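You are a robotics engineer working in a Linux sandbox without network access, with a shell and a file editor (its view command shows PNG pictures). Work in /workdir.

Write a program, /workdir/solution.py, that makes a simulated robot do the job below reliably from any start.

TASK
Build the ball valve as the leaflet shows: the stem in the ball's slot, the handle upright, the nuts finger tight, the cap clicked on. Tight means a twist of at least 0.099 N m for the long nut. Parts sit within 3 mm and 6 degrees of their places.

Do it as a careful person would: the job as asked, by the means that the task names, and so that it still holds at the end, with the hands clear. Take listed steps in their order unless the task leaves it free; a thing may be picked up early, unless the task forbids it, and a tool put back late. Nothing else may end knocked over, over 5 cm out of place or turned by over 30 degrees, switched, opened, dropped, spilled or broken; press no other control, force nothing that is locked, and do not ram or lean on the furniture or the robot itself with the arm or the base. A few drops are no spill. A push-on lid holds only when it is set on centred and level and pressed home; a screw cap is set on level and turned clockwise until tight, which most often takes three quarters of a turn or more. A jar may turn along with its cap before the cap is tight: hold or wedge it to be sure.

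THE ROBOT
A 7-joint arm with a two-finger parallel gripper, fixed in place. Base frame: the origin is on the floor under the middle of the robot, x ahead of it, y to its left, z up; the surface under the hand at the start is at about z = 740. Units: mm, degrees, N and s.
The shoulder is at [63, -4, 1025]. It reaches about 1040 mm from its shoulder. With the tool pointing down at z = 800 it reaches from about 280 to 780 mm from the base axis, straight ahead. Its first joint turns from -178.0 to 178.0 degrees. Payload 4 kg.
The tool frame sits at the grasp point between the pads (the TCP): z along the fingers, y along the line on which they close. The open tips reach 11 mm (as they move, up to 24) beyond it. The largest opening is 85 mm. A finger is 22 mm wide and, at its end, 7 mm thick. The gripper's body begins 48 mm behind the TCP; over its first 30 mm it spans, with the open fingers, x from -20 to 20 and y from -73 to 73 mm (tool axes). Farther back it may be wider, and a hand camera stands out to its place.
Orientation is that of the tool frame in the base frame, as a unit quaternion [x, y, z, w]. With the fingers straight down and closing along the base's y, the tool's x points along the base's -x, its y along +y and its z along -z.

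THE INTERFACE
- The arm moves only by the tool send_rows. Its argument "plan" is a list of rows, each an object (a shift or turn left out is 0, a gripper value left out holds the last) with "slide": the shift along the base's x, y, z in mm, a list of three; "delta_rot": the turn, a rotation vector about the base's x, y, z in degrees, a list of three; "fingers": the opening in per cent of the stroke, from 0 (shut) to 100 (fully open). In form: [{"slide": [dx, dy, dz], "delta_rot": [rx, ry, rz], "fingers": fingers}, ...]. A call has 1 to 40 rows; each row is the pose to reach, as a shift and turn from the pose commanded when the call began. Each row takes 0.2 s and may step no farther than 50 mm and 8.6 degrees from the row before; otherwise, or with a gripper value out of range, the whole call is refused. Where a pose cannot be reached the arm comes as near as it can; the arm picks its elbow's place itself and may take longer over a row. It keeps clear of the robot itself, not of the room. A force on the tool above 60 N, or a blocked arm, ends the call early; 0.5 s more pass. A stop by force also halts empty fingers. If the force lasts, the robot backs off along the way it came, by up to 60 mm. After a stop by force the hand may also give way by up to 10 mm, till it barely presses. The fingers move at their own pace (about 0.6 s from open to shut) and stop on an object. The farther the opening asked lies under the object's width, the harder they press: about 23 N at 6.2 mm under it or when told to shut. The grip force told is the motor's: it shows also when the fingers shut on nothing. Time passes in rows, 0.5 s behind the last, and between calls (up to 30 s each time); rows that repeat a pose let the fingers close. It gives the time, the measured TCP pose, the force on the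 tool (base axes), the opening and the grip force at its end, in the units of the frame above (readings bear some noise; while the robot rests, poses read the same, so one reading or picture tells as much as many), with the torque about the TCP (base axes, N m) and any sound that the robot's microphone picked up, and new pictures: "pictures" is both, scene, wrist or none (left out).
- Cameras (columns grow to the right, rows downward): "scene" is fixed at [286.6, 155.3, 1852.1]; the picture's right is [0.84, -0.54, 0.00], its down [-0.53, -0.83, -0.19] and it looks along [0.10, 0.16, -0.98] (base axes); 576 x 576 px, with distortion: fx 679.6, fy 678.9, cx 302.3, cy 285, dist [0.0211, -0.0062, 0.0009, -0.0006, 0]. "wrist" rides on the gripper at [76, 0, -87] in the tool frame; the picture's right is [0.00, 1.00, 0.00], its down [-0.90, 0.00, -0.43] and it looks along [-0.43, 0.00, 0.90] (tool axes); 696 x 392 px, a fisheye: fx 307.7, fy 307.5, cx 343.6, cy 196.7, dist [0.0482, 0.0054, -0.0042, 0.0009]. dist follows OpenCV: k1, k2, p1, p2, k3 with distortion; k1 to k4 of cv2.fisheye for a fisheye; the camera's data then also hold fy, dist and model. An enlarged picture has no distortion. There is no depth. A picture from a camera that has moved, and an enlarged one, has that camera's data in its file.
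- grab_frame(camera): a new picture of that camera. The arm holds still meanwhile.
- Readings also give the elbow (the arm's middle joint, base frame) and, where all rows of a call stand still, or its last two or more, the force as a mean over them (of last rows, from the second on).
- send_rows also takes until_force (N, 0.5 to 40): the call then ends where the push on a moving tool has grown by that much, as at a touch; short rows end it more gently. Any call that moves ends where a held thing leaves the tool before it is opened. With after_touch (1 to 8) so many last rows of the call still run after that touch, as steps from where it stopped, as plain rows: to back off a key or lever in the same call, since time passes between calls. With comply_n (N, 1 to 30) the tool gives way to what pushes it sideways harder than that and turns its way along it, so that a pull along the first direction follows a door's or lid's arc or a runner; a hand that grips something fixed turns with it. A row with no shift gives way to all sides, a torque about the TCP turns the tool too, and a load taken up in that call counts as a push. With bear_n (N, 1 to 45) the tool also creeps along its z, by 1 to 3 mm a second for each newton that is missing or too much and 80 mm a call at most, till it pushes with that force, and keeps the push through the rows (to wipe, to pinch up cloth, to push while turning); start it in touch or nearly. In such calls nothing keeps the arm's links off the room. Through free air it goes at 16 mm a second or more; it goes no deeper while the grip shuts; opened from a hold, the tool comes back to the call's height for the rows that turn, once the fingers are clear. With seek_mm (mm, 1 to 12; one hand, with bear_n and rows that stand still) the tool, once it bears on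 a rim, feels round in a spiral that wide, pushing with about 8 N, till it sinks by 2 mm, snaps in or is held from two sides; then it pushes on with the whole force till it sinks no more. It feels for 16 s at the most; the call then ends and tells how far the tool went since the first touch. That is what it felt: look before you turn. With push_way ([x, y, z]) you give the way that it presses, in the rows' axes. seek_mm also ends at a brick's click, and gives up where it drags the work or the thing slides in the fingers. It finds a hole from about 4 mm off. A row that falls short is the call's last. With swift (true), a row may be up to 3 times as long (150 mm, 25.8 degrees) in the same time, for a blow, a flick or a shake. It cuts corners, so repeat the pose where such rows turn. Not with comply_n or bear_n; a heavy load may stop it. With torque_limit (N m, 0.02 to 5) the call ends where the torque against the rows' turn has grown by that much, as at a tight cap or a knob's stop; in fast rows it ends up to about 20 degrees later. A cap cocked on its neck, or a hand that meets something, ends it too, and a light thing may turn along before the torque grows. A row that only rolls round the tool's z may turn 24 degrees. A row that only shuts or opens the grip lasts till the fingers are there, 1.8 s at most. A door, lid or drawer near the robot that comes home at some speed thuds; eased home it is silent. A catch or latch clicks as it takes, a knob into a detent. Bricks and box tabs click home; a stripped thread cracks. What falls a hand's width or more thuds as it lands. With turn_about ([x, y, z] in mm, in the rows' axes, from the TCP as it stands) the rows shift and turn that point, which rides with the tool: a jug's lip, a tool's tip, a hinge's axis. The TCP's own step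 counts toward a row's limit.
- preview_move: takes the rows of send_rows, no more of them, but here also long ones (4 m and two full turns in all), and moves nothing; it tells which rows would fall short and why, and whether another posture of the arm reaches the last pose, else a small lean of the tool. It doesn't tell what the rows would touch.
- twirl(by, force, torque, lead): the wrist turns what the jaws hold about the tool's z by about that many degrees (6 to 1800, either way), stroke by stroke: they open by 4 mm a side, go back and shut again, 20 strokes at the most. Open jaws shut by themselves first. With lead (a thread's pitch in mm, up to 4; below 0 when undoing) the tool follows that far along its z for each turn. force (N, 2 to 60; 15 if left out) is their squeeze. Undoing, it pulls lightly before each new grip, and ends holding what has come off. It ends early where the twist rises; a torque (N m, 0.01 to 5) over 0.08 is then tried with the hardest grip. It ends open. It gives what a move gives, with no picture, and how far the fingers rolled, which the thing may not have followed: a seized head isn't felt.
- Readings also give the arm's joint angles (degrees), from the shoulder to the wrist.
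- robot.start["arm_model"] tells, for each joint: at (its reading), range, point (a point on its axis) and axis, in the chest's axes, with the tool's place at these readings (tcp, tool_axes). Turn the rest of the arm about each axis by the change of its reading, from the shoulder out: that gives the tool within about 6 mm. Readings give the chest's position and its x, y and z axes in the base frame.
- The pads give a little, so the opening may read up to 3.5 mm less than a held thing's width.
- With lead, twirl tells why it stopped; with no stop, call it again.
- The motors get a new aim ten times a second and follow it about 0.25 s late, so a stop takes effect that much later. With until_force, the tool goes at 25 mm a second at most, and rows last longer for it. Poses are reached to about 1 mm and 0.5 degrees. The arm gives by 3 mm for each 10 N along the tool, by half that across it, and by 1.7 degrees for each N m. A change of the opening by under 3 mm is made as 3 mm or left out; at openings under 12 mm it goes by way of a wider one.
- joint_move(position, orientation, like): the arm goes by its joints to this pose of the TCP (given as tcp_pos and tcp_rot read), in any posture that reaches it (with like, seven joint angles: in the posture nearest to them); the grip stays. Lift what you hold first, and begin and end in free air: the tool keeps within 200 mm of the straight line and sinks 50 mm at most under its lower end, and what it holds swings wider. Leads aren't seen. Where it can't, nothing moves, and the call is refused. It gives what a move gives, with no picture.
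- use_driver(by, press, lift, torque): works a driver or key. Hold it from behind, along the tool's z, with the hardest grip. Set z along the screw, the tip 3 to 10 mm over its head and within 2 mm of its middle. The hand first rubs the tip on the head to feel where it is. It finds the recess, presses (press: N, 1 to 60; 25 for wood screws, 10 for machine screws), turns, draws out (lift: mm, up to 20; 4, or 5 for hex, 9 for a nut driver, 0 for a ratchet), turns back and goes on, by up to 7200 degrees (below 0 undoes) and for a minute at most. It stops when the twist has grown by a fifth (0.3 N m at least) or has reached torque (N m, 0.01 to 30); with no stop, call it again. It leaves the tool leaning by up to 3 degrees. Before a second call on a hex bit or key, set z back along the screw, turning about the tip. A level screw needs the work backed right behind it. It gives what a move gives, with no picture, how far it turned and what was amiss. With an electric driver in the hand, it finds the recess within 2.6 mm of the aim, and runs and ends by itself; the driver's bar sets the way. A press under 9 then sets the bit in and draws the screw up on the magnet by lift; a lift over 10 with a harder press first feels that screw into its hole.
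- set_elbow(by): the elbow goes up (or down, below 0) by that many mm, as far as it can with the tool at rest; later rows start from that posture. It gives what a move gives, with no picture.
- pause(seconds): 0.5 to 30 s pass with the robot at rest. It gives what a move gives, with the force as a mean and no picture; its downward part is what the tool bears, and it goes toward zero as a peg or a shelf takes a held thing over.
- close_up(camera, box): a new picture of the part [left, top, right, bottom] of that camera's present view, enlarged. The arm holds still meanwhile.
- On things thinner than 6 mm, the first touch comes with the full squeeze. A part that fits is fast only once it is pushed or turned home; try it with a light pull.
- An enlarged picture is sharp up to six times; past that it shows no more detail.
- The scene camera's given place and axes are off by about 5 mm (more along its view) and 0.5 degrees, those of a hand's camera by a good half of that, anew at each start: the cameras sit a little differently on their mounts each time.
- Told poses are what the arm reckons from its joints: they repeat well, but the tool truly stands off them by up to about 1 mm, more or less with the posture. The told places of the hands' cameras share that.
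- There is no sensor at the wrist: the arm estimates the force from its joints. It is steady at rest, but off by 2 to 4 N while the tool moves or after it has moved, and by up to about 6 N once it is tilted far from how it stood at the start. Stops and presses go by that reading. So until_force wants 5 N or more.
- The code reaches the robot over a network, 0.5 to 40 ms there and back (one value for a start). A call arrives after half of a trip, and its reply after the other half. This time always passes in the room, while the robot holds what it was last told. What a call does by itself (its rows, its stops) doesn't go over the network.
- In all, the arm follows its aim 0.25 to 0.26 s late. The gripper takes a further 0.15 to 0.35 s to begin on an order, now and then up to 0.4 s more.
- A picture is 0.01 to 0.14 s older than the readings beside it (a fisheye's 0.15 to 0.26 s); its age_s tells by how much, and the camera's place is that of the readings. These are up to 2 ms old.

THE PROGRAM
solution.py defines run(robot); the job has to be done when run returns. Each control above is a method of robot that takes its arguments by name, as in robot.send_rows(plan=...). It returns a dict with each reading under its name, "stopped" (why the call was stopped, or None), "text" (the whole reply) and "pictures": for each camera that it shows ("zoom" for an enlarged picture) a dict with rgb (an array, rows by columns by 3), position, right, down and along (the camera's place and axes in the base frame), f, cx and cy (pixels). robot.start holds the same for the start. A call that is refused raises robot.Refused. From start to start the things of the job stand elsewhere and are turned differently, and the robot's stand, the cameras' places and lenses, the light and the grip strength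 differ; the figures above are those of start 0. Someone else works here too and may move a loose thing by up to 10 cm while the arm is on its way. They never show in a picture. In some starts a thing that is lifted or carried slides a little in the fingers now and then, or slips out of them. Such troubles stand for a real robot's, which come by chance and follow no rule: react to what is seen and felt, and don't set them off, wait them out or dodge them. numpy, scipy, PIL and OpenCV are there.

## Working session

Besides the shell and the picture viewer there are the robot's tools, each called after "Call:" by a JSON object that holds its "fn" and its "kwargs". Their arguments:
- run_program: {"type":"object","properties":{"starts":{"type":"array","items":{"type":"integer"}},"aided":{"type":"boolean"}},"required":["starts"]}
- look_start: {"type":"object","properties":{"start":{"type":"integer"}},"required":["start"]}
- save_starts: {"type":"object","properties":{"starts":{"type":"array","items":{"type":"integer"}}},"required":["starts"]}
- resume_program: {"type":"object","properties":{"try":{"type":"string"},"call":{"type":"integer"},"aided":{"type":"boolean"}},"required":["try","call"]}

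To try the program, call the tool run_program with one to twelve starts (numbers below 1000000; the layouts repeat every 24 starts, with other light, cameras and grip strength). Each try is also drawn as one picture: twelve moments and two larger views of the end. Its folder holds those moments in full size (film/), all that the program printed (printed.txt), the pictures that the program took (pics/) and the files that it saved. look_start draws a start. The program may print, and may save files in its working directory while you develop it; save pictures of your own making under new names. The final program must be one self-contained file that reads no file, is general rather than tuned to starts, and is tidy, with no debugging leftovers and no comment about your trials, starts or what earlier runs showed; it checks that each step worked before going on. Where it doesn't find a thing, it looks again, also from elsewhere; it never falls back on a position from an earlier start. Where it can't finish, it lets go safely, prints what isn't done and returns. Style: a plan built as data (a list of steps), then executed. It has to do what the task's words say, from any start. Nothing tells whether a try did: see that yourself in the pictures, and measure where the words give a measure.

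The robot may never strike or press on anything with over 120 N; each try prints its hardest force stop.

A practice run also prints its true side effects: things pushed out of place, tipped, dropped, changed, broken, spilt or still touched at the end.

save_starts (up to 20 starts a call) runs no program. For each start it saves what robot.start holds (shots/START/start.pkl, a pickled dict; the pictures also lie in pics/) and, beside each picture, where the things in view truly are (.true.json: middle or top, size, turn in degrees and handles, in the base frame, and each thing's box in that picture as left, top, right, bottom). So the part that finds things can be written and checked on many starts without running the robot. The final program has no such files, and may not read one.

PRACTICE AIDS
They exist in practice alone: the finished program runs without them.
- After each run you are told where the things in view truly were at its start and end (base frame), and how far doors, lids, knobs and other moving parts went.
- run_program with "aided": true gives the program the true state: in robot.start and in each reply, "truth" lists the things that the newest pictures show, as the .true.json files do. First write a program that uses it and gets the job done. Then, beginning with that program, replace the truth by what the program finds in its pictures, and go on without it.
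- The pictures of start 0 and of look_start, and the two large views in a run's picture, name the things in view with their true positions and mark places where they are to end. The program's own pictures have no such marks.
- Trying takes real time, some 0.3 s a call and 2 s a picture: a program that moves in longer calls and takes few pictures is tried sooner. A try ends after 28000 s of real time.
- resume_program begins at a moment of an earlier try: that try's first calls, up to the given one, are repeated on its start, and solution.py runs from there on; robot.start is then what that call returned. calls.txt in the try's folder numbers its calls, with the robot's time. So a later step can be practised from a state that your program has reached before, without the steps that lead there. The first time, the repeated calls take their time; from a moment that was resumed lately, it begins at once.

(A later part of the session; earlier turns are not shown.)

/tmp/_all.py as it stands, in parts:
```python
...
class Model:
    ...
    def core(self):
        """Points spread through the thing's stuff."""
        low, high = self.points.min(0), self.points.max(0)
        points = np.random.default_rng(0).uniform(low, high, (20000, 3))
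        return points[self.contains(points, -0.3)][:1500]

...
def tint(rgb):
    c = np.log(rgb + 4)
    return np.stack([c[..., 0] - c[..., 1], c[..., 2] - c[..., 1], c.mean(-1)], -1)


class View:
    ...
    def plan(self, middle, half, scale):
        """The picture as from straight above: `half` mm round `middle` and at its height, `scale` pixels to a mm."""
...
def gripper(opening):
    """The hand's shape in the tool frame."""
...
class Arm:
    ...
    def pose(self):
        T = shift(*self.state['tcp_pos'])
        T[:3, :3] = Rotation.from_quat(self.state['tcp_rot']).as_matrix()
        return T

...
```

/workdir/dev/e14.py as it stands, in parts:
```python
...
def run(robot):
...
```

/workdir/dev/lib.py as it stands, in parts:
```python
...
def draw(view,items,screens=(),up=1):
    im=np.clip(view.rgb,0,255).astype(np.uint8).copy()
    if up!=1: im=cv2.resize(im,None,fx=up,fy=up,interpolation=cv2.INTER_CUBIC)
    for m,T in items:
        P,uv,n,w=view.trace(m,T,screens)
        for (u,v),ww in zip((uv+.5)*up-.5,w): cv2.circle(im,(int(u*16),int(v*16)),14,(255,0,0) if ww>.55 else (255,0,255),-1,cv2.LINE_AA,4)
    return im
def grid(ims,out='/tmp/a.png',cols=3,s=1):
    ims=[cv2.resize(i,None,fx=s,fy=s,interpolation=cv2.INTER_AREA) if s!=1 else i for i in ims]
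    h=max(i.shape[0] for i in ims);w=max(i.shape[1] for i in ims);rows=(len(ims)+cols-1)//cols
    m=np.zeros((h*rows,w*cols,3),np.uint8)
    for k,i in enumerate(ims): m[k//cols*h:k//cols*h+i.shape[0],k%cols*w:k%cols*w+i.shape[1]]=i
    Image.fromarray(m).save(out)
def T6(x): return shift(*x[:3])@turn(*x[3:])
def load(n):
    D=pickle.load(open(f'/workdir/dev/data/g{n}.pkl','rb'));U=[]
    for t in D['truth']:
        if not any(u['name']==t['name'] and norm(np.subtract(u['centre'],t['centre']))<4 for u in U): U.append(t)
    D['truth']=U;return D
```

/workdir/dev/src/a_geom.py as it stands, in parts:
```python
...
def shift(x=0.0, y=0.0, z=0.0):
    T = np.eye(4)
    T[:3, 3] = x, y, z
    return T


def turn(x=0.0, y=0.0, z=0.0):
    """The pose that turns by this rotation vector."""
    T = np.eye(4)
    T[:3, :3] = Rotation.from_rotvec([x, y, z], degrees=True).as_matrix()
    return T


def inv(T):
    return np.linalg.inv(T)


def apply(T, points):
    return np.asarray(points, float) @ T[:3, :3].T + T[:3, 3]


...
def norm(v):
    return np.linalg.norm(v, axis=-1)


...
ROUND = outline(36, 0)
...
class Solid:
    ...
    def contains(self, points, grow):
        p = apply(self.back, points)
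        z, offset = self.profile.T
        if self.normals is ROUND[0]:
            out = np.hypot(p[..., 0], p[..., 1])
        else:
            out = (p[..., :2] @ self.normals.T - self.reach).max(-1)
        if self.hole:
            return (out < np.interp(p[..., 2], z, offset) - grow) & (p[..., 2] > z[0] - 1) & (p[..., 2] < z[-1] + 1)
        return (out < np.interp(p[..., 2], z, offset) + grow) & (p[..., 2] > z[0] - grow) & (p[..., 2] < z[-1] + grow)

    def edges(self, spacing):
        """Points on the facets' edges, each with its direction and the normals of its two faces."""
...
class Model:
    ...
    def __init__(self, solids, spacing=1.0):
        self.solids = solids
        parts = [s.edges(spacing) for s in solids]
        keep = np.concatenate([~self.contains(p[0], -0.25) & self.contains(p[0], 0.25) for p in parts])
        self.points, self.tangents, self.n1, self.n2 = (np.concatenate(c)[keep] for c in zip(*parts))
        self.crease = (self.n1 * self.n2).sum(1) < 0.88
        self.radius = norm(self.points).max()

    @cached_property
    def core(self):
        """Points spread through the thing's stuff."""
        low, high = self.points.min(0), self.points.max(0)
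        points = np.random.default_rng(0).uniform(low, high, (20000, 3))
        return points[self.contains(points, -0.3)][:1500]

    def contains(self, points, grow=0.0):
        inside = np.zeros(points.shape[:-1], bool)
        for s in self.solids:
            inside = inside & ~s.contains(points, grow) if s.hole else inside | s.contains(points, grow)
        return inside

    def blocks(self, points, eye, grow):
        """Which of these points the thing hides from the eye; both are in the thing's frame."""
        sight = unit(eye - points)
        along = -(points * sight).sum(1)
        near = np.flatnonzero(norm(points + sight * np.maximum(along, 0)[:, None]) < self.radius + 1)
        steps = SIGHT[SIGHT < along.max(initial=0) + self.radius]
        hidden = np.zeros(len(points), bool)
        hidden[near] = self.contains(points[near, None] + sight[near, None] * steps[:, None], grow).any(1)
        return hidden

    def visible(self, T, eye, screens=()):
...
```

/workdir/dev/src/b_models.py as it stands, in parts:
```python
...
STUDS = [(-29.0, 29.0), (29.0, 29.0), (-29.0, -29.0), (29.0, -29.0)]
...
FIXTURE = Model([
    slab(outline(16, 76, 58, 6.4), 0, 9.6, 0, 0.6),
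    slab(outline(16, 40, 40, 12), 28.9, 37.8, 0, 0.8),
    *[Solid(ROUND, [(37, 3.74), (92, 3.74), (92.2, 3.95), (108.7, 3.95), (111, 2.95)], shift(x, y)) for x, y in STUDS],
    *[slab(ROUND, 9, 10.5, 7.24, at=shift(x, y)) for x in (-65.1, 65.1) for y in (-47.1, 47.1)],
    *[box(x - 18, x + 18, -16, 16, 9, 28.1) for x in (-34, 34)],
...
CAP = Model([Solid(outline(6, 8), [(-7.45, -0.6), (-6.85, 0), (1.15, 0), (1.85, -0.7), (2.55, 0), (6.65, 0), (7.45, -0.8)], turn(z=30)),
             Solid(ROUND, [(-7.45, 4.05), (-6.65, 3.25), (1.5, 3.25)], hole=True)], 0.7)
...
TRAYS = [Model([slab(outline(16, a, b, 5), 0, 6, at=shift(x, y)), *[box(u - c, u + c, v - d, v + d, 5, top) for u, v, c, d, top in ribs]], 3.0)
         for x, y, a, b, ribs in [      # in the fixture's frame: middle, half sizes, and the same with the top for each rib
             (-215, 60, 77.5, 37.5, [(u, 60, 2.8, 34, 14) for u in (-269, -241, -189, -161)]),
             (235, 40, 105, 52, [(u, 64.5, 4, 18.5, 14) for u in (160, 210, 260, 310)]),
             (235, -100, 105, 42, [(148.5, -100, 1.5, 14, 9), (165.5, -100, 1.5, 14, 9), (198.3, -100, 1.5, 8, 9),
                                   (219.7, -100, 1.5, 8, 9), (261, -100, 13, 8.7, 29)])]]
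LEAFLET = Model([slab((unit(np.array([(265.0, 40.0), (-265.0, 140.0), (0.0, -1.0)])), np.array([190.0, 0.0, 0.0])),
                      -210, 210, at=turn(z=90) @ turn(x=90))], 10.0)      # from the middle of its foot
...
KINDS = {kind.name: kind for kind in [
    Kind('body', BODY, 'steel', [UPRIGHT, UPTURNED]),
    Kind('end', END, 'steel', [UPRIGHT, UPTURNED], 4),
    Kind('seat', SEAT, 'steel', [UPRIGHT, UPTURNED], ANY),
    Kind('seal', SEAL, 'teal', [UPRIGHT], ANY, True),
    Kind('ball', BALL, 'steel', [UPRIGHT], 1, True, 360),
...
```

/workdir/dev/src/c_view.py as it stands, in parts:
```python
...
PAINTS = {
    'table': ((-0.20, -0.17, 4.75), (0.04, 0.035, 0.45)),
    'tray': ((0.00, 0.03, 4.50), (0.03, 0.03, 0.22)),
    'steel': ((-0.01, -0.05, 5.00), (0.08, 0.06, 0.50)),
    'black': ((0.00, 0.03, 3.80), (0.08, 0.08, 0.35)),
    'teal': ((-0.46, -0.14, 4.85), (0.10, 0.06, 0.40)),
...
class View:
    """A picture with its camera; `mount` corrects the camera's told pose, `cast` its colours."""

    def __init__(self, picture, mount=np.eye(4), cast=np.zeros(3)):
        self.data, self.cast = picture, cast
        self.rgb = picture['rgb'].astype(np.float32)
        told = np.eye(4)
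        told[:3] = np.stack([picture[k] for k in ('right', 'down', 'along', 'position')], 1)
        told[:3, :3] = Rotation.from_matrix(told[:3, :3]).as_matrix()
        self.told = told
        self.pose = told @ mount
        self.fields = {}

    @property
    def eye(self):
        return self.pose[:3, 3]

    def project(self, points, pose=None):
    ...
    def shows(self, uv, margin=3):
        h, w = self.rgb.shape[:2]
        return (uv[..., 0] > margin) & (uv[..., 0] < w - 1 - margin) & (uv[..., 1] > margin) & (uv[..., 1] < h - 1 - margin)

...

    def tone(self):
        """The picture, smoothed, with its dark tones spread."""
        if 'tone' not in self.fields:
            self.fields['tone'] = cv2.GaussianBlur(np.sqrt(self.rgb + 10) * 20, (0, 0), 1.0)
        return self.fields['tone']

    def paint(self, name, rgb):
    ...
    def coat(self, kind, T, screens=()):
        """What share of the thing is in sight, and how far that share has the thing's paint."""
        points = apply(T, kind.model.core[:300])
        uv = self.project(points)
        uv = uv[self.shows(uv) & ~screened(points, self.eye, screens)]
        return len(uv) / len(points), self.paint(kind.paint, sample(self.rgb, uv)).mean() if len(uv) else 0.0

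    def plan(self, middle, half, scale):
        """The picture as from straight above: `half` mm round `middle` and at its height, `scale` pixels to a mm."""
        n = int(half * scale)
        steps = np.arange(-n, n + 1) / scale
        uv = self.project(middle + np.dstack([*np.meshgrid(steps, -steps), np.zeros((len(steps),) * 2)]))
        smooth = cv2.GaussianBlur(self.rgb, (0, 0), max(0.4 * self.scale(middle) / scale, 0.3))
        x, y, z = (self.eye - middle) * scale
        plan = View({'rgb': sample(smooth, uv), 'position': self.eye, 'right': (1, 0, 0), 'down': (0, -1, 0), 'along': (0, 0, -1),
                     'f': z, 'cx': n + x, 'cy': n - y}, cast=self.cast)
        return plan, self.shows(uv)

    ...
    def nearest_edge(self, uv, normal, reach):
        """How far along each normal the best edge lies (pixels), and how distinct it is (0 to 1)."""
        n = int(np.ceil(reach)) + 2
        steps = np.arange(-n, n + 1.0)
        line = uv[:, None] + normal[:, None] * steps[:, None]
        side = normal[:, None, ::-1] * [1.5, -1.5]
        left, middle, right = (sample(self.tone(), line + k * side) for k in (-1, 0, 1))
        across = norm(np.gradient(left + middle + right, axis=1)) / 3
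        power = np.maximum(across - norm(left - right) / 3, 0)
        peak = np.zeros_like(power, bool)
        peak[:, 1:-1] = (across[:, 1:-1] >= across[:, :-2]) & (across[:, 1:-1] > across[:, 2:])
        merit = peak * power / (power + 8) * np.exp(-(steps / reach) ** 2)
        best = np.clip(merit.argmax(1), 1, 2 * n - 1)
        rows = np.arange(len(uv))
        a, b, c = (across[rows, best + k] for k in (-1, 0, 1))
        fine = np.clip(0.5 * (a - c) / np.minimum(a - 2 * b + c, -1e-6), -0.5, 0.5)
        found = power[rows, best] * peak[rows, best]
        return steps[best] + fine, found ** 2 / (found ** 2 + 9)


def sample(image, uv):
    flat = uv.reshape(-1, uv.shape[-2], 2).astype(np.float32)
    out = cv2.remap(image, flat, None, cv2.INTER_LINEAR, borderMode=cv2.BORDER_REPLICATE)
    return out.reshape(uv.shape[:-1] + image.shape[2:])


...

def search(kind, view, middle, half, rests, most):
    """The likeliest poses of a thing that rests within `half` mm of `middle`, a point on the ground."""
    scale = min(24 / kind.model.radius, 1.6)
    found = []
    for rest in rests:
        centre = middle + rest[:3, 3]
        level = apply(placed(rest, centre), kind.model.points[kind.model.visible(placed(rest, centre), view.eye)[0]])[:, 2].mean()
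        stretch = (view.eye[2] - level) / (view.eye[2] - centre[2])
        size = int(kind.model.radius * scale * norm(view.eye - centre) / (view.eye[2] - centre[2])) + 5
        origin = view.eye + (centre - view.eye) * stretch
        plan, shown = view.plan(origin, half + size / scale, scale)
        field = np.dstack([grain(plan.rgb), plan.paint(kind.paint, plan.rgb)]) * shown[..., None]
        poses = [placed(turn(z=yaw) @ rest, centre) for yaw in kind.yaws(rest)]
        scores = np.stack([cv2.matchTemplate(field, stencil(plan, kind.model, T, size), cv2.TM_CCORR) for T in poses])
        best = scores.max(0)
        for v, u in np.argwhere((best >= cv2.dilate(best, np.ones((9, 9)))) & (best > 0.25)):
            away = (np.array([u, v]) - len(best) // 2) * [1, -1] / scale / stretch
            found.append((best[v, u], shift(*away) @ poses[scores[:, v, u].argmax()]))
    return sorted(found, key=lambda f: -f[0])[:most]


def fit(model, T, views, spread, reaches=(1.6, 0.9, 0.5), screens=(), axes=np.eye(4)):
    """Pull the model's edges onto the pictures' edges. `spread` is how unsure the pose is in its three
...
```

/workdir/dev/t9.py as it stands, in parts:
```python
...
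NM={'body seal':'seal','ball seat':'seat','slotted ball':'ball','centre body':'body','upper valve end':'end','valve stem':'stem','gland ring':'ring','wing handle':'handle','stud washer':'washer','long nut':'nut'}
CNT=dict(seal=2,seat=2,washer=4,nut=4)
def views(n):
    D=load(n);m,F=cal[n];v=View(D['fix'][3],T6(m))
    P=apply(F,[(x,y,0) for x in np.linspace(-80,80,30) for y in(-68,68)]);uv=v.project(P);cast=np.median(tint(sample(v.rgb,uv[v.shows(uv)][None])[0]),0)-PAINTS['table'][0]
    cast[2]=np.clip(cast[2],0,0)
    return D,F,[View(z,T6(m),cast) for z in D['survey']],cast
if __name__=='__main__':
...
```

View /tmp/a.png

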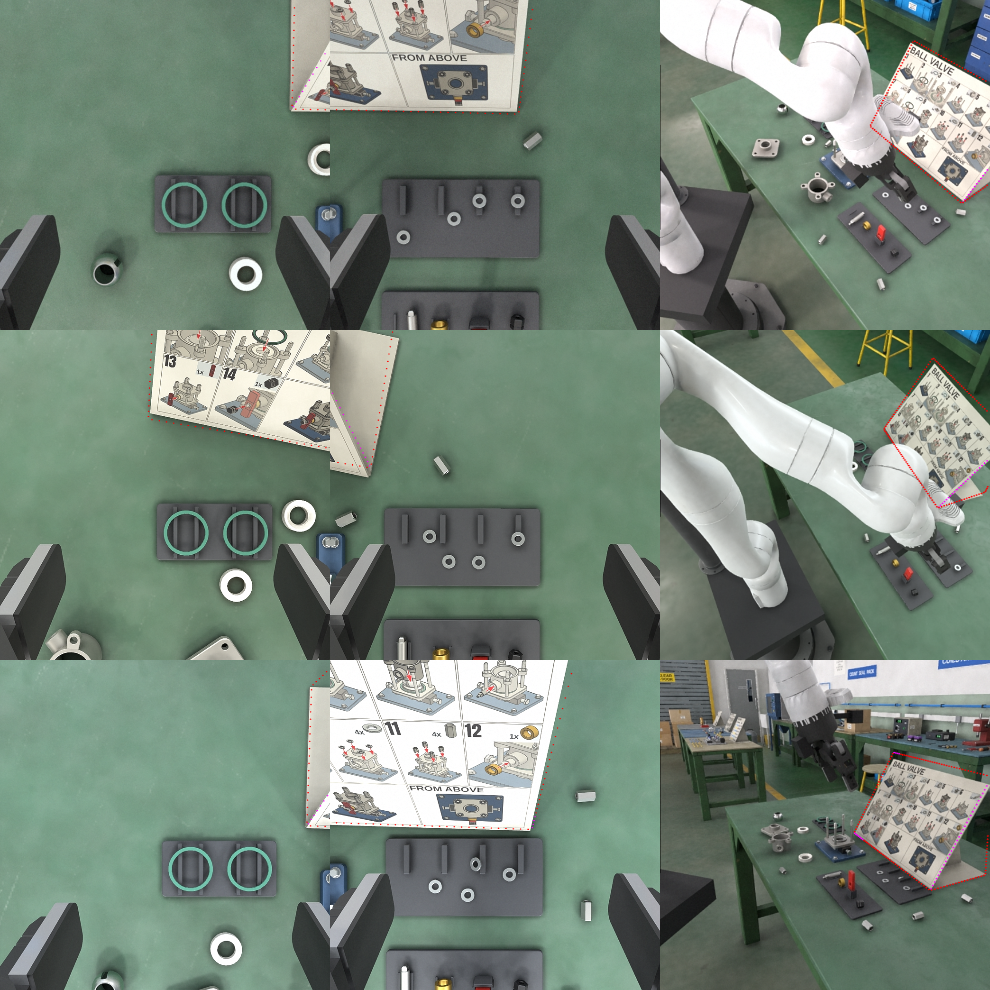

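```bash
cd /workdir/dev; sed -i 's/(265.0, 40.0), (-265.0, 140.0), (0.0, -1.0)\])), np.array(\[190.0/(265.0, 53.0), (-265.0, 140.0), (0.0, -1.0)])), np.array([189.3/' src/b_models.py
cat >> src/c_view.py <<'E'


def merit(kind, T, views, agree, screens):
    """How well a fitted pose bears out: by its edges, by its paint, and by how much of it is in sight."""
    seen, paint = np.array([view.coat(kind, T, screens) for view in views]).T
    return agree * np.sqrt((seen * paint).sum() / (seen.sum() + 1e-6)) * min(1, seen.max() / 0.6)


def calibrate(views, fixture):
    """The hand camera's true mount and the fixture's pose, from pictures of the fixture; and how well they fit."""
    marks = np.array([(x, y, z) for x, y in STUDS for z in (38, 110)] + [(x, y, 10) for x in (-76, 76) for y in (-58, 58)])
    fits = [fit(FIXTURE, fixture, [view], (8, 8, 6, 0.5, 0.5, 3), (9, 6, 3.5, 2, 1, 0.5)) for view in views]
    seen = [view.project(apply(T, marks)) for view, (T, _) in zip(views, fits)]
    spreads = np.array([(2, 2, 3, 0.3, 0.3, 0.3), (20, 20, 10, 0.1, 0.1, 5)] + [(0.3, 0.3, 0.3, 0.04, 0.04, 0.04)] * len(views))

    def poses(x):
        return [shift(*p[:3]) @ turn(*p[3:]) for p in x.reshape(-1, 6)]

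    def misfit(x):
        mount, moved, *wobbles = poses(x)
        gaps = [view.project(apply(fixture @ moved, marks), view.told @ mount @ wobble) - uv for view, wobble, uv in zip(views, wobbles, seen)]
        return np.concatenate([x / spreads.ravel(), np.ravel(gaps) / 0.4])

    mount, moved, *_ = poses(least_squares(misfit, np.zeros(spreads.size)).x)
    return mount, fixture @ moved, min(agree for _, agree in fits)


def find_leaflet(views, fixture):
    """The leaflet's pose, from the patch behind the fixture where no picture shows bare table."""
    tables = [cv2.GaussianBlur(view.paint('table', view.rgb), (0, 0), 4) for view in views]

    def bare(poses, inset):
        edge = [(x, inset, 0) for x in np.linspace(-190, 190, 30)] + [(s * (210 - inset), y, 0) for s in (-1, 1) for y in range(25, 130, 8)]
        points = np.stack([apply(T, edge) for T in poses])
        places = [view.project(points) for view in views]
        return np.max([sample(table, uv) * view.shows(uv) for table, view, uv in zip(tables, views, places)], 0).mean(1)

    best, steps = fixture @ shift(0, 170), np.linspace(-1, 1, 17)
    for span, turned, inset in ((240, 20, 22), (40, 6, 7), (10, 2, 4)):
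        poses = [best @ shift(span * a, span * b / 2) @ turn(z=turned * c) for a in steps for b in steps for c in steps[::2]]
        best = poses[(bare(poses, -inset) - 2 * bare(poses, inset)).argmax()]
    return best
E
cat > src/e_world.py <<'E'


# ---------------------------------------------------------------- what lies where


class Thing:
    def __init__(self, kind, pose):
        self.kind, self.pose = kind, pose

    @property
    def place(self):
        return self.pose[:3, 3]


class Bench:
    """What is known of the table: the fixture with what is built on it, the furniture and the loose parts."""

    def __init__(self, fixture, leaflet):
        self.fixture, self.leaflet = fixture, leaflet
        self.loose, self.built = [], []

    def shapes(self, but=None):
        """Every shape on the table with its pose."""
        return [(FIXTURE, self.fixture), (LEAFLET, self.leaflet), *[(tray, self.fixture) for tray in TRAYS],
                *[(thing.kind.model, thing.pose) for thing in self.built + self.loose if thing is not but]]

    def screens(self, but=None):
        """The shapes that may hide a part."""
        return [shape for shape in self.shapes(but) if shape[0] not in TRAYS]

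    def ground(self, point):
        """The point on the table, a tray's floor or the fixture's plate under this one."""
        x, y, _ = apply(inv(self.fixture), point)
        top = max([0] + [z for model, z in [(FIXTURE, 9.6)] + [(tray, 6) for tray in TRAYS] if model.contains(np.array([x, y, 3.0]))])
        return apply(self.fixture, [x, y, top])

    def spot(self, kind, areas, rests, count=1, but=None):
        """The best matches for a kind, as (merit, pose); each area is a view, a middle and a half width."""
        found = [(score, T, view, middle) for view, middle, half in areas for score, T in search(kind, view, middle, half, rests)]
        tried = []
        for _, T, view, middle in sorted(found, key=lambda f: -f[0]):
            sight = view.eye - T[:3, 3]
            T = shift(*sight * (self.ground(T[:3, 3])[2] - middle[2]) / sight[2]) @ T
            screens = self.screens(but) + view.hand
            if sum(norm(T[:3, 3] - U[:3, 3]) < 10 for _, U in tried) < 2 and view.coat(kind, T, screens)[0] > 0.4:
                T, agree = fit(kind.model, T, [view], (3, 3, 2, 1, 1, 8), (4, 2.5, 1.5, 0.9), screens)
                tried.append((merit(kind, T, [view], agree, screens), T))
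                if len(tried) >= 2 * count + 4:
                    break
        best = []
        for score, T in sorted(tried, key=lambda f: -f[0]):
            if all(norm(T[:3, 3] - U[:3, 3]) > 10 for _, U in best):
                best.append((score, T))
        return best
E
python3 - <<'E'
s=open('src/c_view.py').read()
s=s.replace("def search(kind, view, middle, half, rests, most):","def search(kind, view, middle, half, rests):").replace("    return sorted(found, key=lambda f: -f[0])[:most]","    return sorted(found, key=lambda f: -f[0])[:40]")
s=s.replace('''def __init__(self, picture, mount=np.eye(4), cast=np.zeros(3)):
        self.data, self.cast = picture, cast''','''def __init__(self, picture, mount=np.eye(4), cast=np.zeros(3), hand=()):
        self.data, self.cast, self.hand = picture, cast, list(hand)''')
open('src/c_view.py','w').write(s)
s=open('src/a_geom.py').read()
s=s.replace('''        self.radius = norm(self.points).max()
''','''        self.middle = (self.points.min(0) + self.points.max(0)) / 2
        self.radius = norm(self.points - self.middle).max()
''').replace('''        along = -(points * sight).sum(1)
        near = np.flatnonzero(norm(points + sight * np.maximum(along, 0)[:, None]) < self.radius + 1)
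''','''        along = ((self.middle - points) * sight).sum(1)
        near = np.flatnonzero(norm(points - self.middle + sight * np.maximum(along, 0)[:, None]) < self.radius + 1)
''').replace('''        hidden[near] = self.contains(points[near, None] + sight[near, None] * steps[:, None], grow).any(1)
''','''        if len(near):
            hidden[near] = self.contains(points[near, None] + sight[near, None] * steps[:, None], grow).any(1)
''')
open('src/a_geom.py','w').write(s)
s=open('t9.py').read()
s=s.replace("[View(z,T6(m),cast) for z in D['survey']]","[View(z,T6(m),cast,[(gripper(85),z['tool'])]) for z in D['survey']]")
open('t9.py','w').write(s)
E
cat > t11.py <<'E'
from t9 import *
from multiprocessing import Pool
cv2.setNumThreads(1)
def one(n):
    D,F,vs,cast=views(n);t=time.time();B=Bench(F,find_leaflet(vs,F));line=f'{n} '
    for name,k in KINDS.items():
        c=CNT.get(name,1);r=B.spot(k,[(v,np.r_[v.eye[:2],743],175) for v in vs],k.rests[:1],c);line+=f' {name}'
        for i,(s,T) in enumerate(r[:c+1]):
            tr=[norm(T[:2,3]-x['centre'][:2]) for x in D['truth'] if NM[x['name']]==name]
            line+=(' ' if i<c else '|')+f'{s*100:.0f}'+('' if (tr and min(tr)<5)==(i<c) or (i>=c and not tr) else '?')
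            if i<c: B.loose.append(Thing(k,T))
    print(line,round(time.time()-t),flush=True);return n,(B.leaflet,[(t.kind.name,t.pose) for t in B.loose])
if __name__=='__main__':
    ns=list(map(int,sys.argv[1:])) or range(24)
    old=pickle.load(open('data/sv.pkl','rb')) if os.path.exists('data/sv.pkl') else {}
    old.update(dict(Pool(2).map(one,ns,1)));pickle.dump(old,open('data/sv.pkl','wb'))
E
OMP_NUM_THREADS=1 timeout 570 python3 t11.py 0 1 2 3 6 14 16 17
```

```text
1  body 62|12 end 64|7 seat 65 50|22 seal 96 90|2 ball 61?|54 stem 47|31 handle 69|1 ring 77|2 washer 84 83 83? 83|34 nut 65? 59 50 45?|33 cap 43?|31 45
0  body 57|13 end 68|8 seat 56 46|22 seal 95 88|2 ball 61?|56 stem 54|20 handle 69|1 ring 77|2 washer 85 85 82 77|41 nut 77? 73 67? 65|37 cap 31?|30 45
2  body 66|12 end 73|8 seat 62 52|19 seal 94 87|2 ball 60?|56 stem 54|34 handle 65|1 ring 83|1 washer 91 89 89 87|41 nut 65 62? 58 58?|36 cap 43?|30 45
3  body 57?|13 end 63|8 seat 64 49|22 seal 95 94|3 ball 67?|63 stem 37|26 handle 62|1 ring 73|1 washer 82 81 81 65|32 nut 63? 61 61 51?|37 cap 30?|29 45
6  body 61|13 end 67|8 seat 57 50|23 seal 96 82|1 ball 57?|53 stem 40|28 handle 1?|1 ring 2?|1 washer 86 85 83 43|40 nut 67 66? 36? 35?|34 cap 32?|31 43
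14  body 57?|12 end 71|8 seat 62 52|20 seal 96 91|2 ball 64?|62 stem 49|32 handle 70|1 ring 80|1 washer 89 88 87 44|36 nut 65 64 61? 58?|37 cap 26?|24 43
16  body 65|11 end 69|7 seat 66 54|20 seal 95 90|3 ball 59?|58 stem 53|33 handle 63|17 ring 76|1 washer 87 86 85 83|40 nut 72? 66? 65 61|35 cap 35?|31 43
17  body 59|12 end 65|5 seat 63 52|21 seal 95 92|2 ball 59?|49 stem 41|29 handle 73|1 ring 74|1 washer 82 79 79 79|32 nut 80? 77? 69 55|37 cap 46?|22 44
```

```bash
cd /workdir/dev; cut -c1-260 ../runs/019_start30/calls.txt | tail -18; python3 - <<'E'
from t9 import *
sv=pickle.load(open('data/sv.pkl','rb'));ims=[]
D,F,vs,cast=views(6)
for z in D['survey']: print(z['tool'][:3,3],apply(inv(F),z['position']),z['along'])
for n in (0,1,2,3,14,16,17):
    D,F,vs,cast=views(n);v=vs[5];p,_=v.plan(apply(F,[305,-100,14]),35,3);T=[T for k,T in sv[n][1] if k=='cap'][0]
    ims+=[draw(p,[(CAP,T)]),np.dstack([p.paint('black',p.rgb)*255]*3).astype(np.uint8)];print(n,apply(inv(F),T[:3,3]),np.percentile(tint(sample(v.rgb,v.project(apply(T,CAP.core))))-cast,(20,50,80),0).T.ravel())
grid(ims,cols=6)
E
```

```text
10 15.2 s close_up
11 15.3 s grab_frame
12 18.1 s send_rows
13 18.1 s close_up
14 18.1 s grab_frame
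15 20.5 s send_rows
16 20.5 s close_up
17 20.5 s grab_frame
18 23.1 s send_rows
19 23.1 s close_up
20 23.1 s grab_frame
21 25.7 s send_rows
22 25.7 s close_up
23 25.7 s grab_frame
24 26.7 s send_rows
25 26.7 s close_up
26 26.7 s grab_frame
27 26.8 s grab_frame
[ 373.9  -51.5 1049.2] [   1.66 -109.64  419.85] [ 0.  0. -1.]
[ 373.5  228.2 1049.2] [-278.34 -110.15  419.7 ] [ 0.  0. -1.]
[ 593.6  227.7 1048.8] [-278.24  109.55  419.59] [ 0.  0. -1.]
[ 593.1  -51.5 1049. ] [  1.26 109.86 420.14] [ 0.  0. -1.]
[ 594.3 -265.2 1049.9] [214.56 111.64 421.11] [-0. -0. -1.]
[ 576.3 -269.  1050.9] [217.59  92.75 421.88] [ 0.01 -0.01 -1.  ]
0 [-2.14  1.   18.26] [-0.05 -0.05 -0.04 -0.03  0.01  0.01  5.45  5.54  5.55]
1 [310.48 -93.66  13.44] [-0.02  0.    0.02 -0.03 -0.01  0.01  3.7   4.07  4.13]
2 [299.81 -85.99  14.12] [-0.02 -0.    0.01 -0.02 -0.01  0.    3.77  4.22  4.25]
3 [-178.29   91.41   13.63] [-0.    0.    0.01 -0.07 -0.06 -0.05  4.92  4.96  5.02]
14 [  41.38 -271.72    7.13] [-0.02 -0.01 -0.   -0.03 -0.03 -0.02  4.68  5.32  5.34]
16 [296.8  -82.42  13.12] [-0.01  0.    0.02 -0.03 -0.01 -0.    3.95  4.33  4.39]
17 [314.01 -98.97  13.65] [-0.01  0.    0.02 -0.03 -0.02 -0.    3.64  4.02  4.07]
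```

View /tmp/a.png

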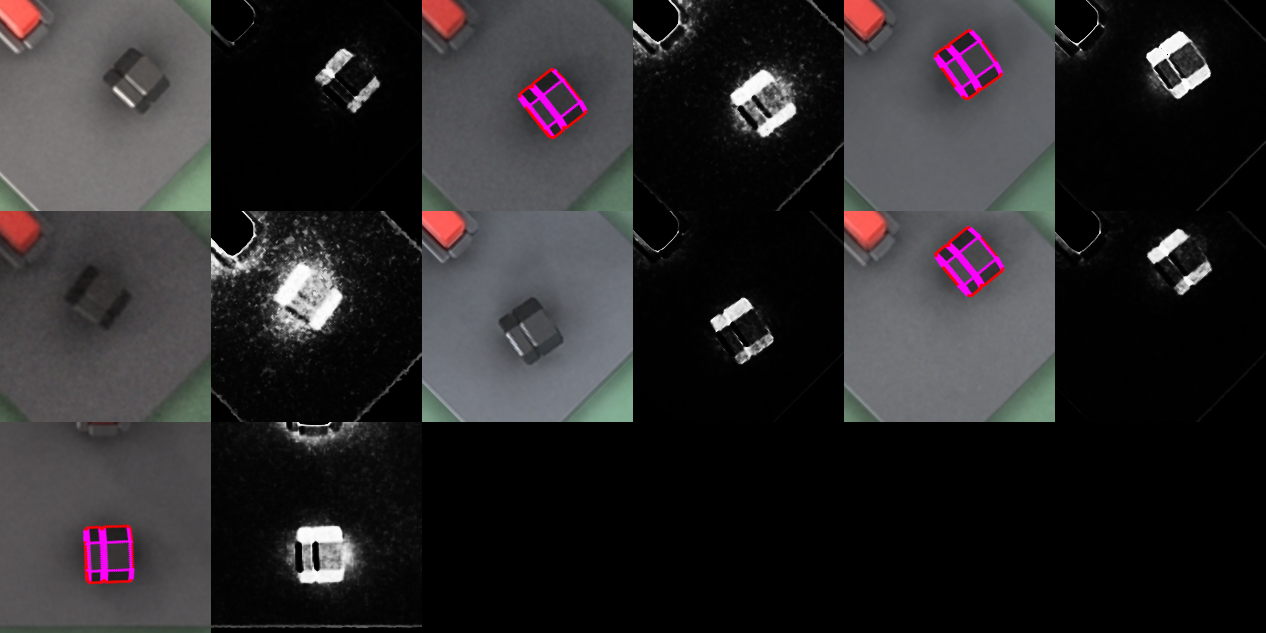

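View /workdir/runs/019_start30/film.png

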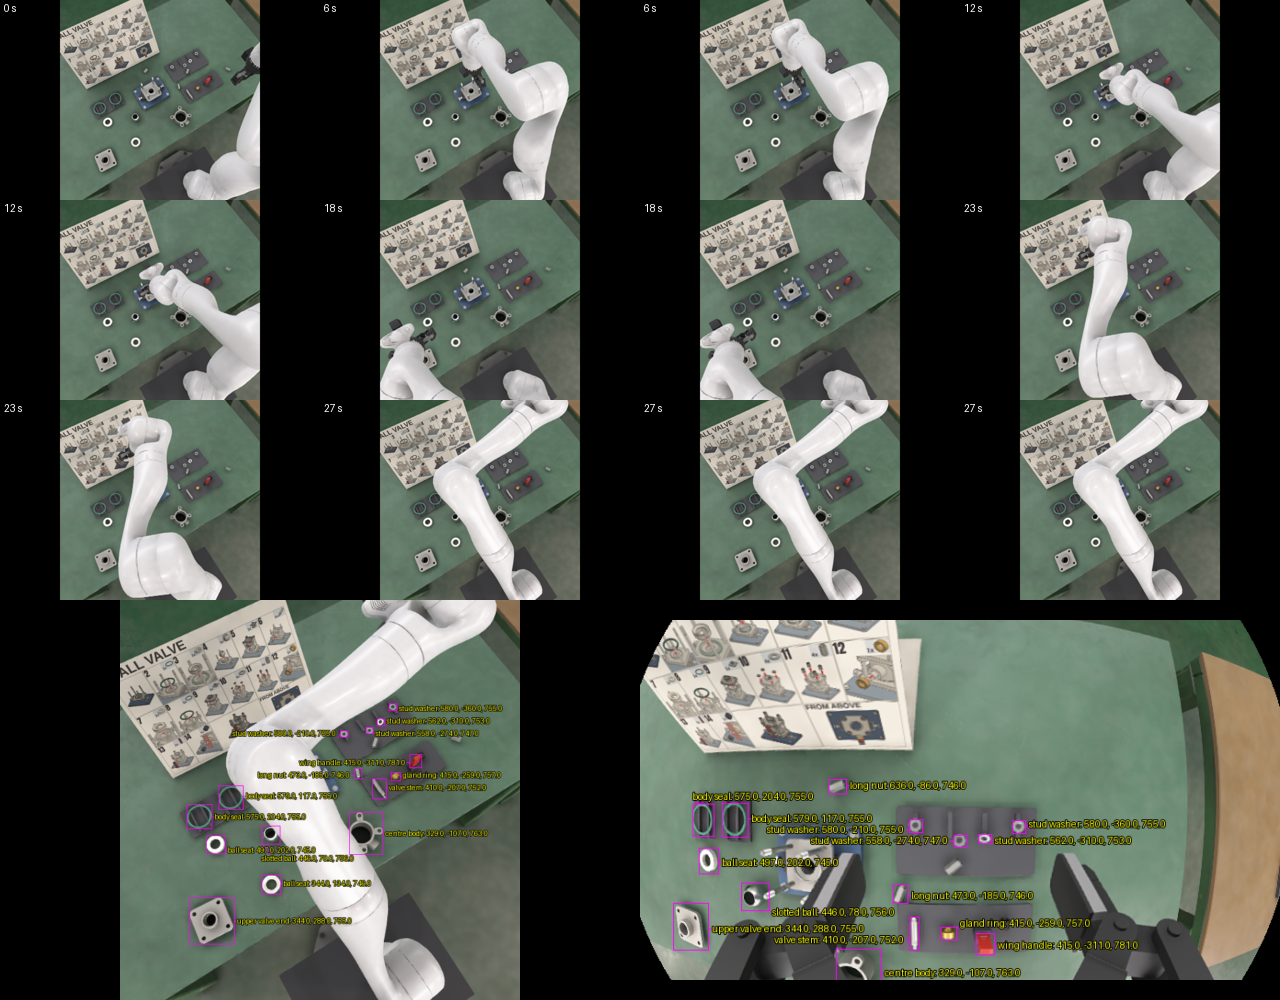

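```bash
cd /workdir/dev; python3 - <<'E'
s=open('src/c_view.py').read()
s=s.replace('''    'table': ((-0.20, -0.17, 4.75), (0.04, 0.035, 0.45)),
    'tray': ((0.00, 0.03, 4.50), (0.03, 0.03, 0.22)),
    'steel': ((-0.01, -0.05, 5.00), (0.08, 0.06, 0.50)),
    'black': ((0.00, 0.03, 3.80), (0.08, 0.08, 0.35)),''','''    'table': ((-0.20, -0.17, 4.75), (0.04, 0.035, 0.40)),
    'tray': ((0.00, 0.03, 4.52), (0.03, 0.03, 0.15)),
    'steel': ((-0.01, -0.05, 5.00), (0.08, 0.06, 0.50)),
    'black': ((0.00, 0.01, 3.90), (0.04, 0.04, 0.30)),''')
s=s.replace('''    """A picture with its camera; `mount` corrects the camera's told pose, `cast` its colours."""

    def __init__(self, picture, mount=np.eye(4), cast=np.zeros(3), hand=()):
        self.data, self.cast, self.hand = picture, cast, list(hand)
        self.rgb = picture['rgb'].astype(np.float32)
''','''    """A picture with its camera; `mount` corrects the camera's told pose, and `hand` is the gripper's shape and pose."""

    def __init__(self, picture, mount=np.eye(4), hand=()):
        self.data, self.hand = picture, list(hand)
        self.rgb = picture['rgb'].astype(np.float32)
''')
s=s.replace('''        self.fields = {}
''','')
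s=s.replace('''    def tone(self):
        """The picture, smoothed, with its dark tones spread."""
        if 'tone' not in self.fields:
            self.fields['tone'] = cv2.GaussianBlur(np.sqrt(self.rgb + 10) * 20, (0, 0), 1.0)
        return self.fields['tone']
''','''    @cached_property
    def tone(self):
        """The picture, smoothed, with its dark tones spread."""
        return cv2.GaussianBlur(np.sqrt(self.rgb + 10) * 20, (0, 0), 1.0)

    @cached_property
    def cast(self):
        """How the picture's colours are off, going by the table and the trays in it."""
        t = tint(cv2.resize(self.rgb, (100, 100), interpolation=cv2.INTER_AREA)).reshape(-1, 3)
        off = np.concatenate([t - PAINTS['table'][0], (t - PAINTS['tray'][0])[::3]])
        cast = np.zeros(3)
        for width in (0.1, 0.08, 0.06, 0.05, 0.04, 0.03):
            weight = np.exp(-0.5 * (((off - cast) / [width, width, 4 * width]) ** 2).sum(1))
            cast = weight @ off / (weight.sum() + 1)
        return cast
''').replace("self.tone(), line","self.tone, line")
s=s.replace(''''cy': n - y}, cast=self.cast)
''',''''cy': n - y})
''').replace("plan.paint(kind.paint, plan.rgb)","view.paint(kind.paint, plan.rgb)")
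open('src/c_view.py','w').write(s)
s=open('src/e_world.py').read()
s=s.replace('''            if sum(norm(T[:3, 3] - U[:3, 3]) < 10 for _, U in tried) < 2 and view.coat(kind, T, screens)[0] > 0.4:
''','''            fresh = sum(norm(T[:3, 3] - U[:3, 3]) < 10 for _, U in tried) < 2
            if fresh and self.vacant(kind, T, but) and view.coat(kind, T, screens)[0] > 0.4:
''').replace('''    def spot(''','''    def vacant(self, kind, T, but=None):
        """Whether a thing could be there for all that is known."""
        points = apply(T, kind.model.core[:300])
        return all(model.contains(apply(inv(pose), points)).mean() < 0.08 for model, pose in self.screens(but))

    def spot(''')
open('src/e_world.py','w').write(s)
s=open('t9.py').read()
a=s.index("    P=apply(F,[(x,y,0)");b=s.index("if __name__")
s=s[:a]+"    return D,F,[View(z,T6(m),[(gripper(85),z['tool'])]) for z in D['survey']],None\n"
open('t9.py','w').write(s)
E
python3 - <<'E'
from t9 import *
for n in (0,3,8,13): print(n,np.array([v.cast for v in views(n)[2]]).T.ravel())
E
cat > /tmp/p.py <<'E'
import sys;sys.path.insert(0,'/workdir/dev')
import cProfile,pstats,t11
cProfile.run('t11.one(3)','/tmp/prof');pstats.Stats('/tmp/prof').sort_stats('tottime').print_stats(8)
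E
OMP_NUM_THREADS=1 python3 /tmp/p.py | cut -c1-200 | grep -v '^$'
```

```text
0 [ 0.02  0.02  0.02  0.02  0.01  0.01 -0.03 -0.03 -0.03 -0.03 -0.03 -0.03  0.13  0.2   0.25 -0.03 -0.07  0.24]
3 [ 0.03  0.03  0.03  0.03  0.01  0.01 -0.01 -0.01 -0.01 -0.02 -0.02 -0.02 -0.06 -0.   -0.05 -0.3  -0.09 -0.09]
8 [ 0.03  0.02  0.03  0.03  0.01  0.01  0.05  0.05  0.06  0.05  0.05  0.05 -0.06 -0.05  0.06 -0.13  0.04 -0.01]
13 [-0.   -0.01 -0.   -0.01 -0.02 -0.02 -0.02 -0.02 -0.02 -0.03 -0.03 -0.03 -0.16 -0.11 -0.04 -0.2  -0.06 -0.11]
3  body 57?|13 end 63|8 seat 64 49|22 seal 95 94|2 ball 26|7 stem 37|26 handle 62|1 ring 73|2 washer 84 82 81 74|29 nut 71? 66 58 52?|31 cap 25?|24 46
Thu Dec 31 01:41:40 2026    /tmp/prof
         2400074 function calls (2400062 primitive calls) in 45.824 seconds
   Ordered by: internal time
   List reduced from 268 to 8 due to restriction <8>
   ncalls  tottime  percall  cumtime  percall filename:lineno(function)
     1050   21.308    0.020   21.308    0.020 {matchTemplate}
    82410    9.525    0.000    9.525    0.000 {method 'reduce' of 'numpy.ufunc' objects}
    82571    3.476    0.000    3.636    0.000 /tmp/_all.py:28(apply)
    26942    3.359    0.000   13.759    0.001 /tmp/_all.py:90(contains)
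      248    1.896    0.008    4.090    0.016 /tmp/_all.py:354(paint)
    26942    0.978    0.000    0.978    0.000 {built-in method numpy._core._multiarray_umath.interp}
     6928    0.660    0.000   14.576    0.002 /tmp/_all.py:159(blocks)
     3230    0.284    0.000    0.284    0.000 {remap}
```

```bash
cd /workdir/dev; python3 - <<'E'
s=open('src/a_geom.py').read()
s=s.replace('''        if self.normals is ROUND[0]:
            out = np.hypot(p[..., 0], p[..., 1])
        else:
            out = (p[..., :2] @ self.normals.T - self.reach).max(-1)
        if self.hole:
            return (out < np.interp(p[..., 2], z, offset) - grow) & (p[..., 2] > z[0] - 1) & (p[..., 2] < z[-1] + 1)
        return (out < np.interp(p[..., 2], z, offset) + grow) & (p[..., 2] > z[0] - grow) & (p[..., 2] < z[-1] + grow)
''','''        beyond, grow = (1, -grow) if self.hole else (grow, grow)
        inside = (p[:, 2] > z[0] - beyond) & (p[:, 2] < z[-1] + beyond)
        p = p[inside]
        out = np.hypot(p[:, 0], p[:, 1]) if self.normals is ROUND[0] else (self.normals @ p[:, :2].T - self.reach[:, None]).max(0)
        inside[inside] = out < np.interp(p[:, 2], z, offset) + grow
        return inside
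''').replace('''        self.points, self.tangents, self.n1, self.n2 =''','''        self.points, self.tangents, self.n1, self.n2 =''')
s=s.replace('''        inside = np.zeros(points.shape[:-1], bool)
        for s in self.solids:
            inside = inside & ~s.contains(points, grow) if s.hole else inside | s.contains(points, grow)
        return inside
''','''        near = ((points > self.low - grow) & (points < self.high + grow)).all(-1)
        points = points[near]
        inside = np.zeros(len(points), bool)
        for s in self.solids if len(points) else ():
            inside = inside & ~s.contains(points, grow) if s.hole else inside | s.contains(points, grow)
        near[near] = inside
        return near
''').replace('''        parts = [s.edges(spacing) for s in solids]
''','''        parts = [s.edges(spacing) for s in solids]
        stuff = np.concatenate([p[0] for p, s in zip(parts, solids) if not s.hole])
        self.low, self.high = stuff.min(0) - 0.5, stuff.max(0) + 0.5
''').replace('''        self.middle = (self.points.min(0) + self.points.max(0)) / 2
''','''        self.middle = (self.low + self.high) / 2
''').replace('''        low, high = self.points.min(0), self.points.max(0)
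        points = np.random.default_rng(0).uniform(low, high, (20000, 3))''','''        points = np.random.default_rng(0).uniform(self.low, self.high, (20000, 3))''')
open('src/a_geom.py','w').write(s)
s=open('src/e_world.py').read()
s=s.replace("model.contains(np.array([x, y, 3.0]))","model.contains(np.array([[x, y, 3.0]]))[0]")
open('src/e_world.py','w').write(s)
s=open('t11.py').read()
s=s.replace("if i<c: B","if name in('cap','ball'): line+=str(apply(inv(F),T[:3,3])[:2].round().astype(int)).replace(' ',',')\n            if i<c: B").replace("min(tr)<5","min(tr)<7").replace("('' if (tr","('' if name in('nut','cap') or (tr")
open('t11.py','w').write(s)
E
OMP_NUM_THREADS=1 timeout 575 python3 t11.py
```

```text
0  body 57|13 end 68|6 seat 56 46|20 seal 95 89|1 ball 36?[,-69,-106]|23?[-120,-188] stem 52|25 handle 70|1 ring 77|2 washer 85 85 82 76|31 nut 80 79 73 67|33 cap 39[304,-84]|31[-2,,1] 33
1  body 62|9 end 64|7 seat 65 50|22 seal 96 90|1 ball 37[-354,,-24]|6[-166,,,62] stem 46|30 handle 69|1 ring 75|2 washer 85 83 83 83|28 nut 70 65 52 51|27 cap 45[308,-92]|28[1,2] 33
2  body 65|12 end 72|8 seat 62 52|19 seal 94 87|1 ball 45[-358,,,28]|5[-259,,,58] stem 52|21 handle 65|1 ring 83|2 washer 91 89 89 87|30 nut 68 66 65 51|34 cap 59[300,-86]|30[,222,-271] 32
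3  body 57|13 end 63|8 seat 64 49|22 seal 95 94|3 ball 26[-208,-152]|7[-259,,,57] stem 37|26 handle 62|1 ring 73|2 washer 84 82 81 74|29 nut 70 65 58 51|31 cap 25[3,2]|24[-154,,,62] 32
4  body 60|11 end 63|7 seat 57 52|23 seal 96 91|2 ball 32[-11,-97]|6[-258,,,57] stem 40|25 handle 63|1 ring 87|2 washer 86 85 84 83|27 nut 81 63 56 55|34 cap 41[,307,-105]|28[-2,,1] 32
5  body 58|11 end 66|8 seat 65 50|29 seal 97 92|1 ball 29[-71,,84]|21[-58,,86] stem 49|30 handle 63|1 ring 75|2 washer 85 85 80 79|30 nut 78 67 67 56|36 cap 53[303,-87]|29[-2,-2] 32
7  body 62|10 end 66|6 seat 57 52|24 seal 96 91|1 ball 46?[,-58,-137]|45?[-142,,-13] stem 44|26 handle 61|1 ring 80|2 washer 86 85 85 80|26 nut 72 68 60 54|36 cap 56[302,-90]|36[-223,-270] 32
6  body 60|11 end 67|8 seat 57 50|23 seal 96 82|1 ball 38[-128,,-69]|4[-251,,,49] stem 39|28 handle 1?|1 ring 2?|1 washer 86 85 84 43|28 nut 70 32 28 22|21 cap 32[,,,7,-271]|28[,2,-1] 32
8  body 61|13 end 63|10 seat 72 52|20 seal 95 89|2 ball 36[-135,-160]|6[-183,,,63] stem 46|30 handle 69|1 ring 81|2 washer 88 87 85 84|32 nut 76 64 64 64|35 cap 37[302,-84]|23[424,,39] 32
9  body 64|12 end 73|9 seat 66 54|19 seal 95 89|1 ball 24[-310,-207]|14[-97,,67] stem 52|23 handle 72|1 ring 80|2 washer 90 89 88 85|32 nut 71 70 68 56|31 cap 57[,305,-104]|28[2,2] 32
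10  body 62|11 end 66|8 seat 64 53|21 seal 96 89|2 ball 25[,-64,-165]|6[-140,,-59] stem 50|25 handle 68|1 ring 83|2 washer 88 87 86 83|31 nut 74 71 68 52|30 cap 51[,297,-109]|26[-2,,1] 32
11  body 62|10 end 70|6 seat 65 55|20 seal 95 89|1 ball 42[-372,-191]|5[-182,,,82] stem 53|27 handle 75|1 ring 78|2 washer 88 87 83 81|30 nut 78 73 72 66|28 cap 55[,309,-102]|27[-2,,1] 32
12  body 61|11 end 71|6 seat 70 53|21 seal 95 89|2 ball 46[-217,,252]|7[-163,,,64] stem 51|31 handle 63|1 ring 81|1 washer 90 90 87 84|28 nut 69 65 62 62|31 cap 55[306,-82]|29[-278,,,59] 33
13  body 49|12 end 69|6 seat 65 53|22 seal 95 89|8 ball 36[,-33,-125]|4[-166,,,63] stem 44|29 handle 66|1 ring 72|2 washer 85 84 83 81|34 nut 70 65 62 60|35 cap 52[,307,-108]|35[,,-5,-271] 33
14  body 55|12 end 70|6 seat 62 52|20 seal 96 91|1 ball 39[-364,,-97]|12[,-99,-163] stem 47|32 handle 70|1 ring 80|2 washer 89 88 86 37|27 nut 71 65 64 61|30 cap 58[,309,-103]|33[2,2] 33
15  body 66|11 end 71|6 seat 59 58|24 seal 94 90|2 ball 48[-306,,205]|9[-105,,-92] stem 48|34 handle 72|1 ring 81|2 washer 90 90 89 85|29 nut 79 72 70 59|32 cap 54[,296,-102]|33[-1,,2] 33
16  body 63|13 end 69|7 seat 66 54|20 seal 95 90|2 ball 33[,-83,-199]|25[-215,,-86] stem 51|32 handle 63|1 ring 76|2 washer 87 86 85 83|33 nut 73 66 62 61|32 cap 56[297,-82]|30[1,2] 33
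17  body 59|12 end 65|5 seat 63 52|22 seal 95 92|2 ball 33[-381,-106]|13[-168,,,60] stem 41|29 handle 73|1 ring 74|1 washer 85 82 81 80|27 nut 81 78 70 58|31 cap 44[312,-97]|33[2,2] 32
18  body 60|10 end 58|9 seat 47 47|20 seal 94 90|2 ball 47?[-99,,44]|36?[-148,,-90] stem 40|28 handle 58|1 ring 68|1 washer 81 80 80 76|31 nut 68 62 60 56|30 cap 42[307,-82]|26[2,2] 31
19  body 60|13 end 63|8 seat 61 56|23 seal 95 93|2 ball 33[-131,-136]|6[-163,,,64] stem 48|23 handle 64|1 ring 75|2 washer 80 79 79 76|32 nut 75 69 63 63|29 cap 25[,272,-272]|24[-2,,1] 31
20  body 60|12 end 65|6 seat 59 46|20 seal 95 89|2 ball 27[-345,,147]|5[-254,,,62] stem 52|28 handle 65|1 ring 73|2 washer 80 80 75 58|27 nut 64 63 60 52|33 cap 31[-2,,2]|27[-224,-269] 32
21  body 60|11 end 67|7 seat 50 29|17 seal 96 91|6 ball 22[,,46,-153]|16[-404,,,13] stem 47|30 handle 63|1 ring 85|2 washer 86 84 83 83|30 nut 71 70 65 57|34 cap 52[,311,-100]|30[1,2] 31
23  body 61|14 end 69|7 seat 64 51|22 seal 96 89|1 ball 26[-267,,176]|10[,,99,-135] stem 48|22 handle 73|1 ring 79|1 washer 87 86 84 82|31 nut 65 61 56 54|30 cap 55[295,-96]|31[2,2] 32
22  body 63|13 end 72|7 seat 74 51|19 seal 94 89|2 ball 38[-120,,-62]|4[-170,,,75] stem 50|28 handle 64|1 ring 81|1 washer 90 89 87 79|30 nut 75 74 70 59|28 cap 57[299,-87]|31[,-37,-272] 32
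```

```bash
cd /workdir/dev; python3 - <<'E'
from t9 import *
ims=[]
for n in (3,19,20,0):
    D,F,vs,cast=views(n);v=vs[5];p,_=v.plan(apply(F,[305,-100,14]),35,3);k=KINDS['cap']
    r=search(k,v,apply(F,[305,-100,6]),25,k.rests);s,T=r[0];T,ag=fit(CAP,T,[v],(3, 3, 2, 1, 1, 8), (4, 2.5, 1.5, 0.9))
    ims+=[np.clip(p.rgb*2,0,255).astype(np.uint8),np.dstack([v.paint('black',p.rgb)*255]*3).astype(np.uint8)]
    print(n,round(s,2),round(ag,2),v.coat(k,T),v.cast,np.percentile(tint(sample(v.rgb,v.project(apply(T,CAP.core))))-v.cast,(20,50,80),0).T.ravel(),np.median(tint(p.rgb).reshape(-1,3),0)-v.cast, [round(s,2) for s,T in search(k,v,np.r_[v.eye[:2],743],175,k.rests)[:8]])
for n in (21,9,20,3):
    D,F,vs,cast=views(n);c=[t['centre'] for t in D['truth'] if 'ball'==NM[t['name']]][0];v=min(vs,key=lambda v:norm(v.eye[:2]-c[:2]));p,_=v.plan(np.array(c),35,3)
    ims+=[np.clip(p.rgb*1.3,0,255).astype(np.uint8),np.dstack([v.paint('steel',p.rgb)*255]*3).astype(np.uint8)]
grid(ims,cols=4)
E
```

```text
3 0.45 0.37 (1.0, np.float32(0.88407767)) [ 0.01 -0.02 -0.09] [ 0.01  0.03  0.05 -0.02  0.01  0.04  3.73  4.05  4.12] [0.02 0.03 4.44] [np.float32(0.47), np.float32(0.46), np.float32(0.45), np.float32(0.42), np.float32(0.41), np.float32(0.41), np.float32(0.39), np.float32(0.38)]
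19 0.47 0.42 (1.0, np.float32(0.8559117)) [-0.1   0.09  0.17] [ 0.01  0.03  0.04 -0.    0.01  0.02  3.93  4.11  4.16] [0.02 0.02 4.45] [np.float32(0.5), np.float32(0.48), np.float32(0.47), np.float32(0.47), np.float32(0.44), np.float32(0.42), np.float32(0.4), np.float32(0.4)]
20 0.53 0.57 (1.0, np.float32(0.78599393)) [0.01 0.01 0.07] [ 0.02  0.03  0.05 -0.    0.01  0.02  3.84  4.14  4.18] [0.02 0.03 4.51] [np.float32(0.52), np.float32(0.5), np.float32(0.5), np.float32(0.49), np.float32(0.47), np.float32(0.47), np.float32(0.4), np.float32(0.37)]
0 0.51 0.64 (1.0, np.float32(0.7058239)) [ 0.01 -0.03  0.24] [ 0.02  0.04  0.05 -0.    0.01  0.02  3.81  4.2   4.25] [0.02 0.03 4.52] [np.float32(0.56), np.float32(0.52), np.float32(0.49), np.float32(0.46), np.float32(0.45), np.float32(0.44), np.float32(0.42), np.float32(0.41)]
```

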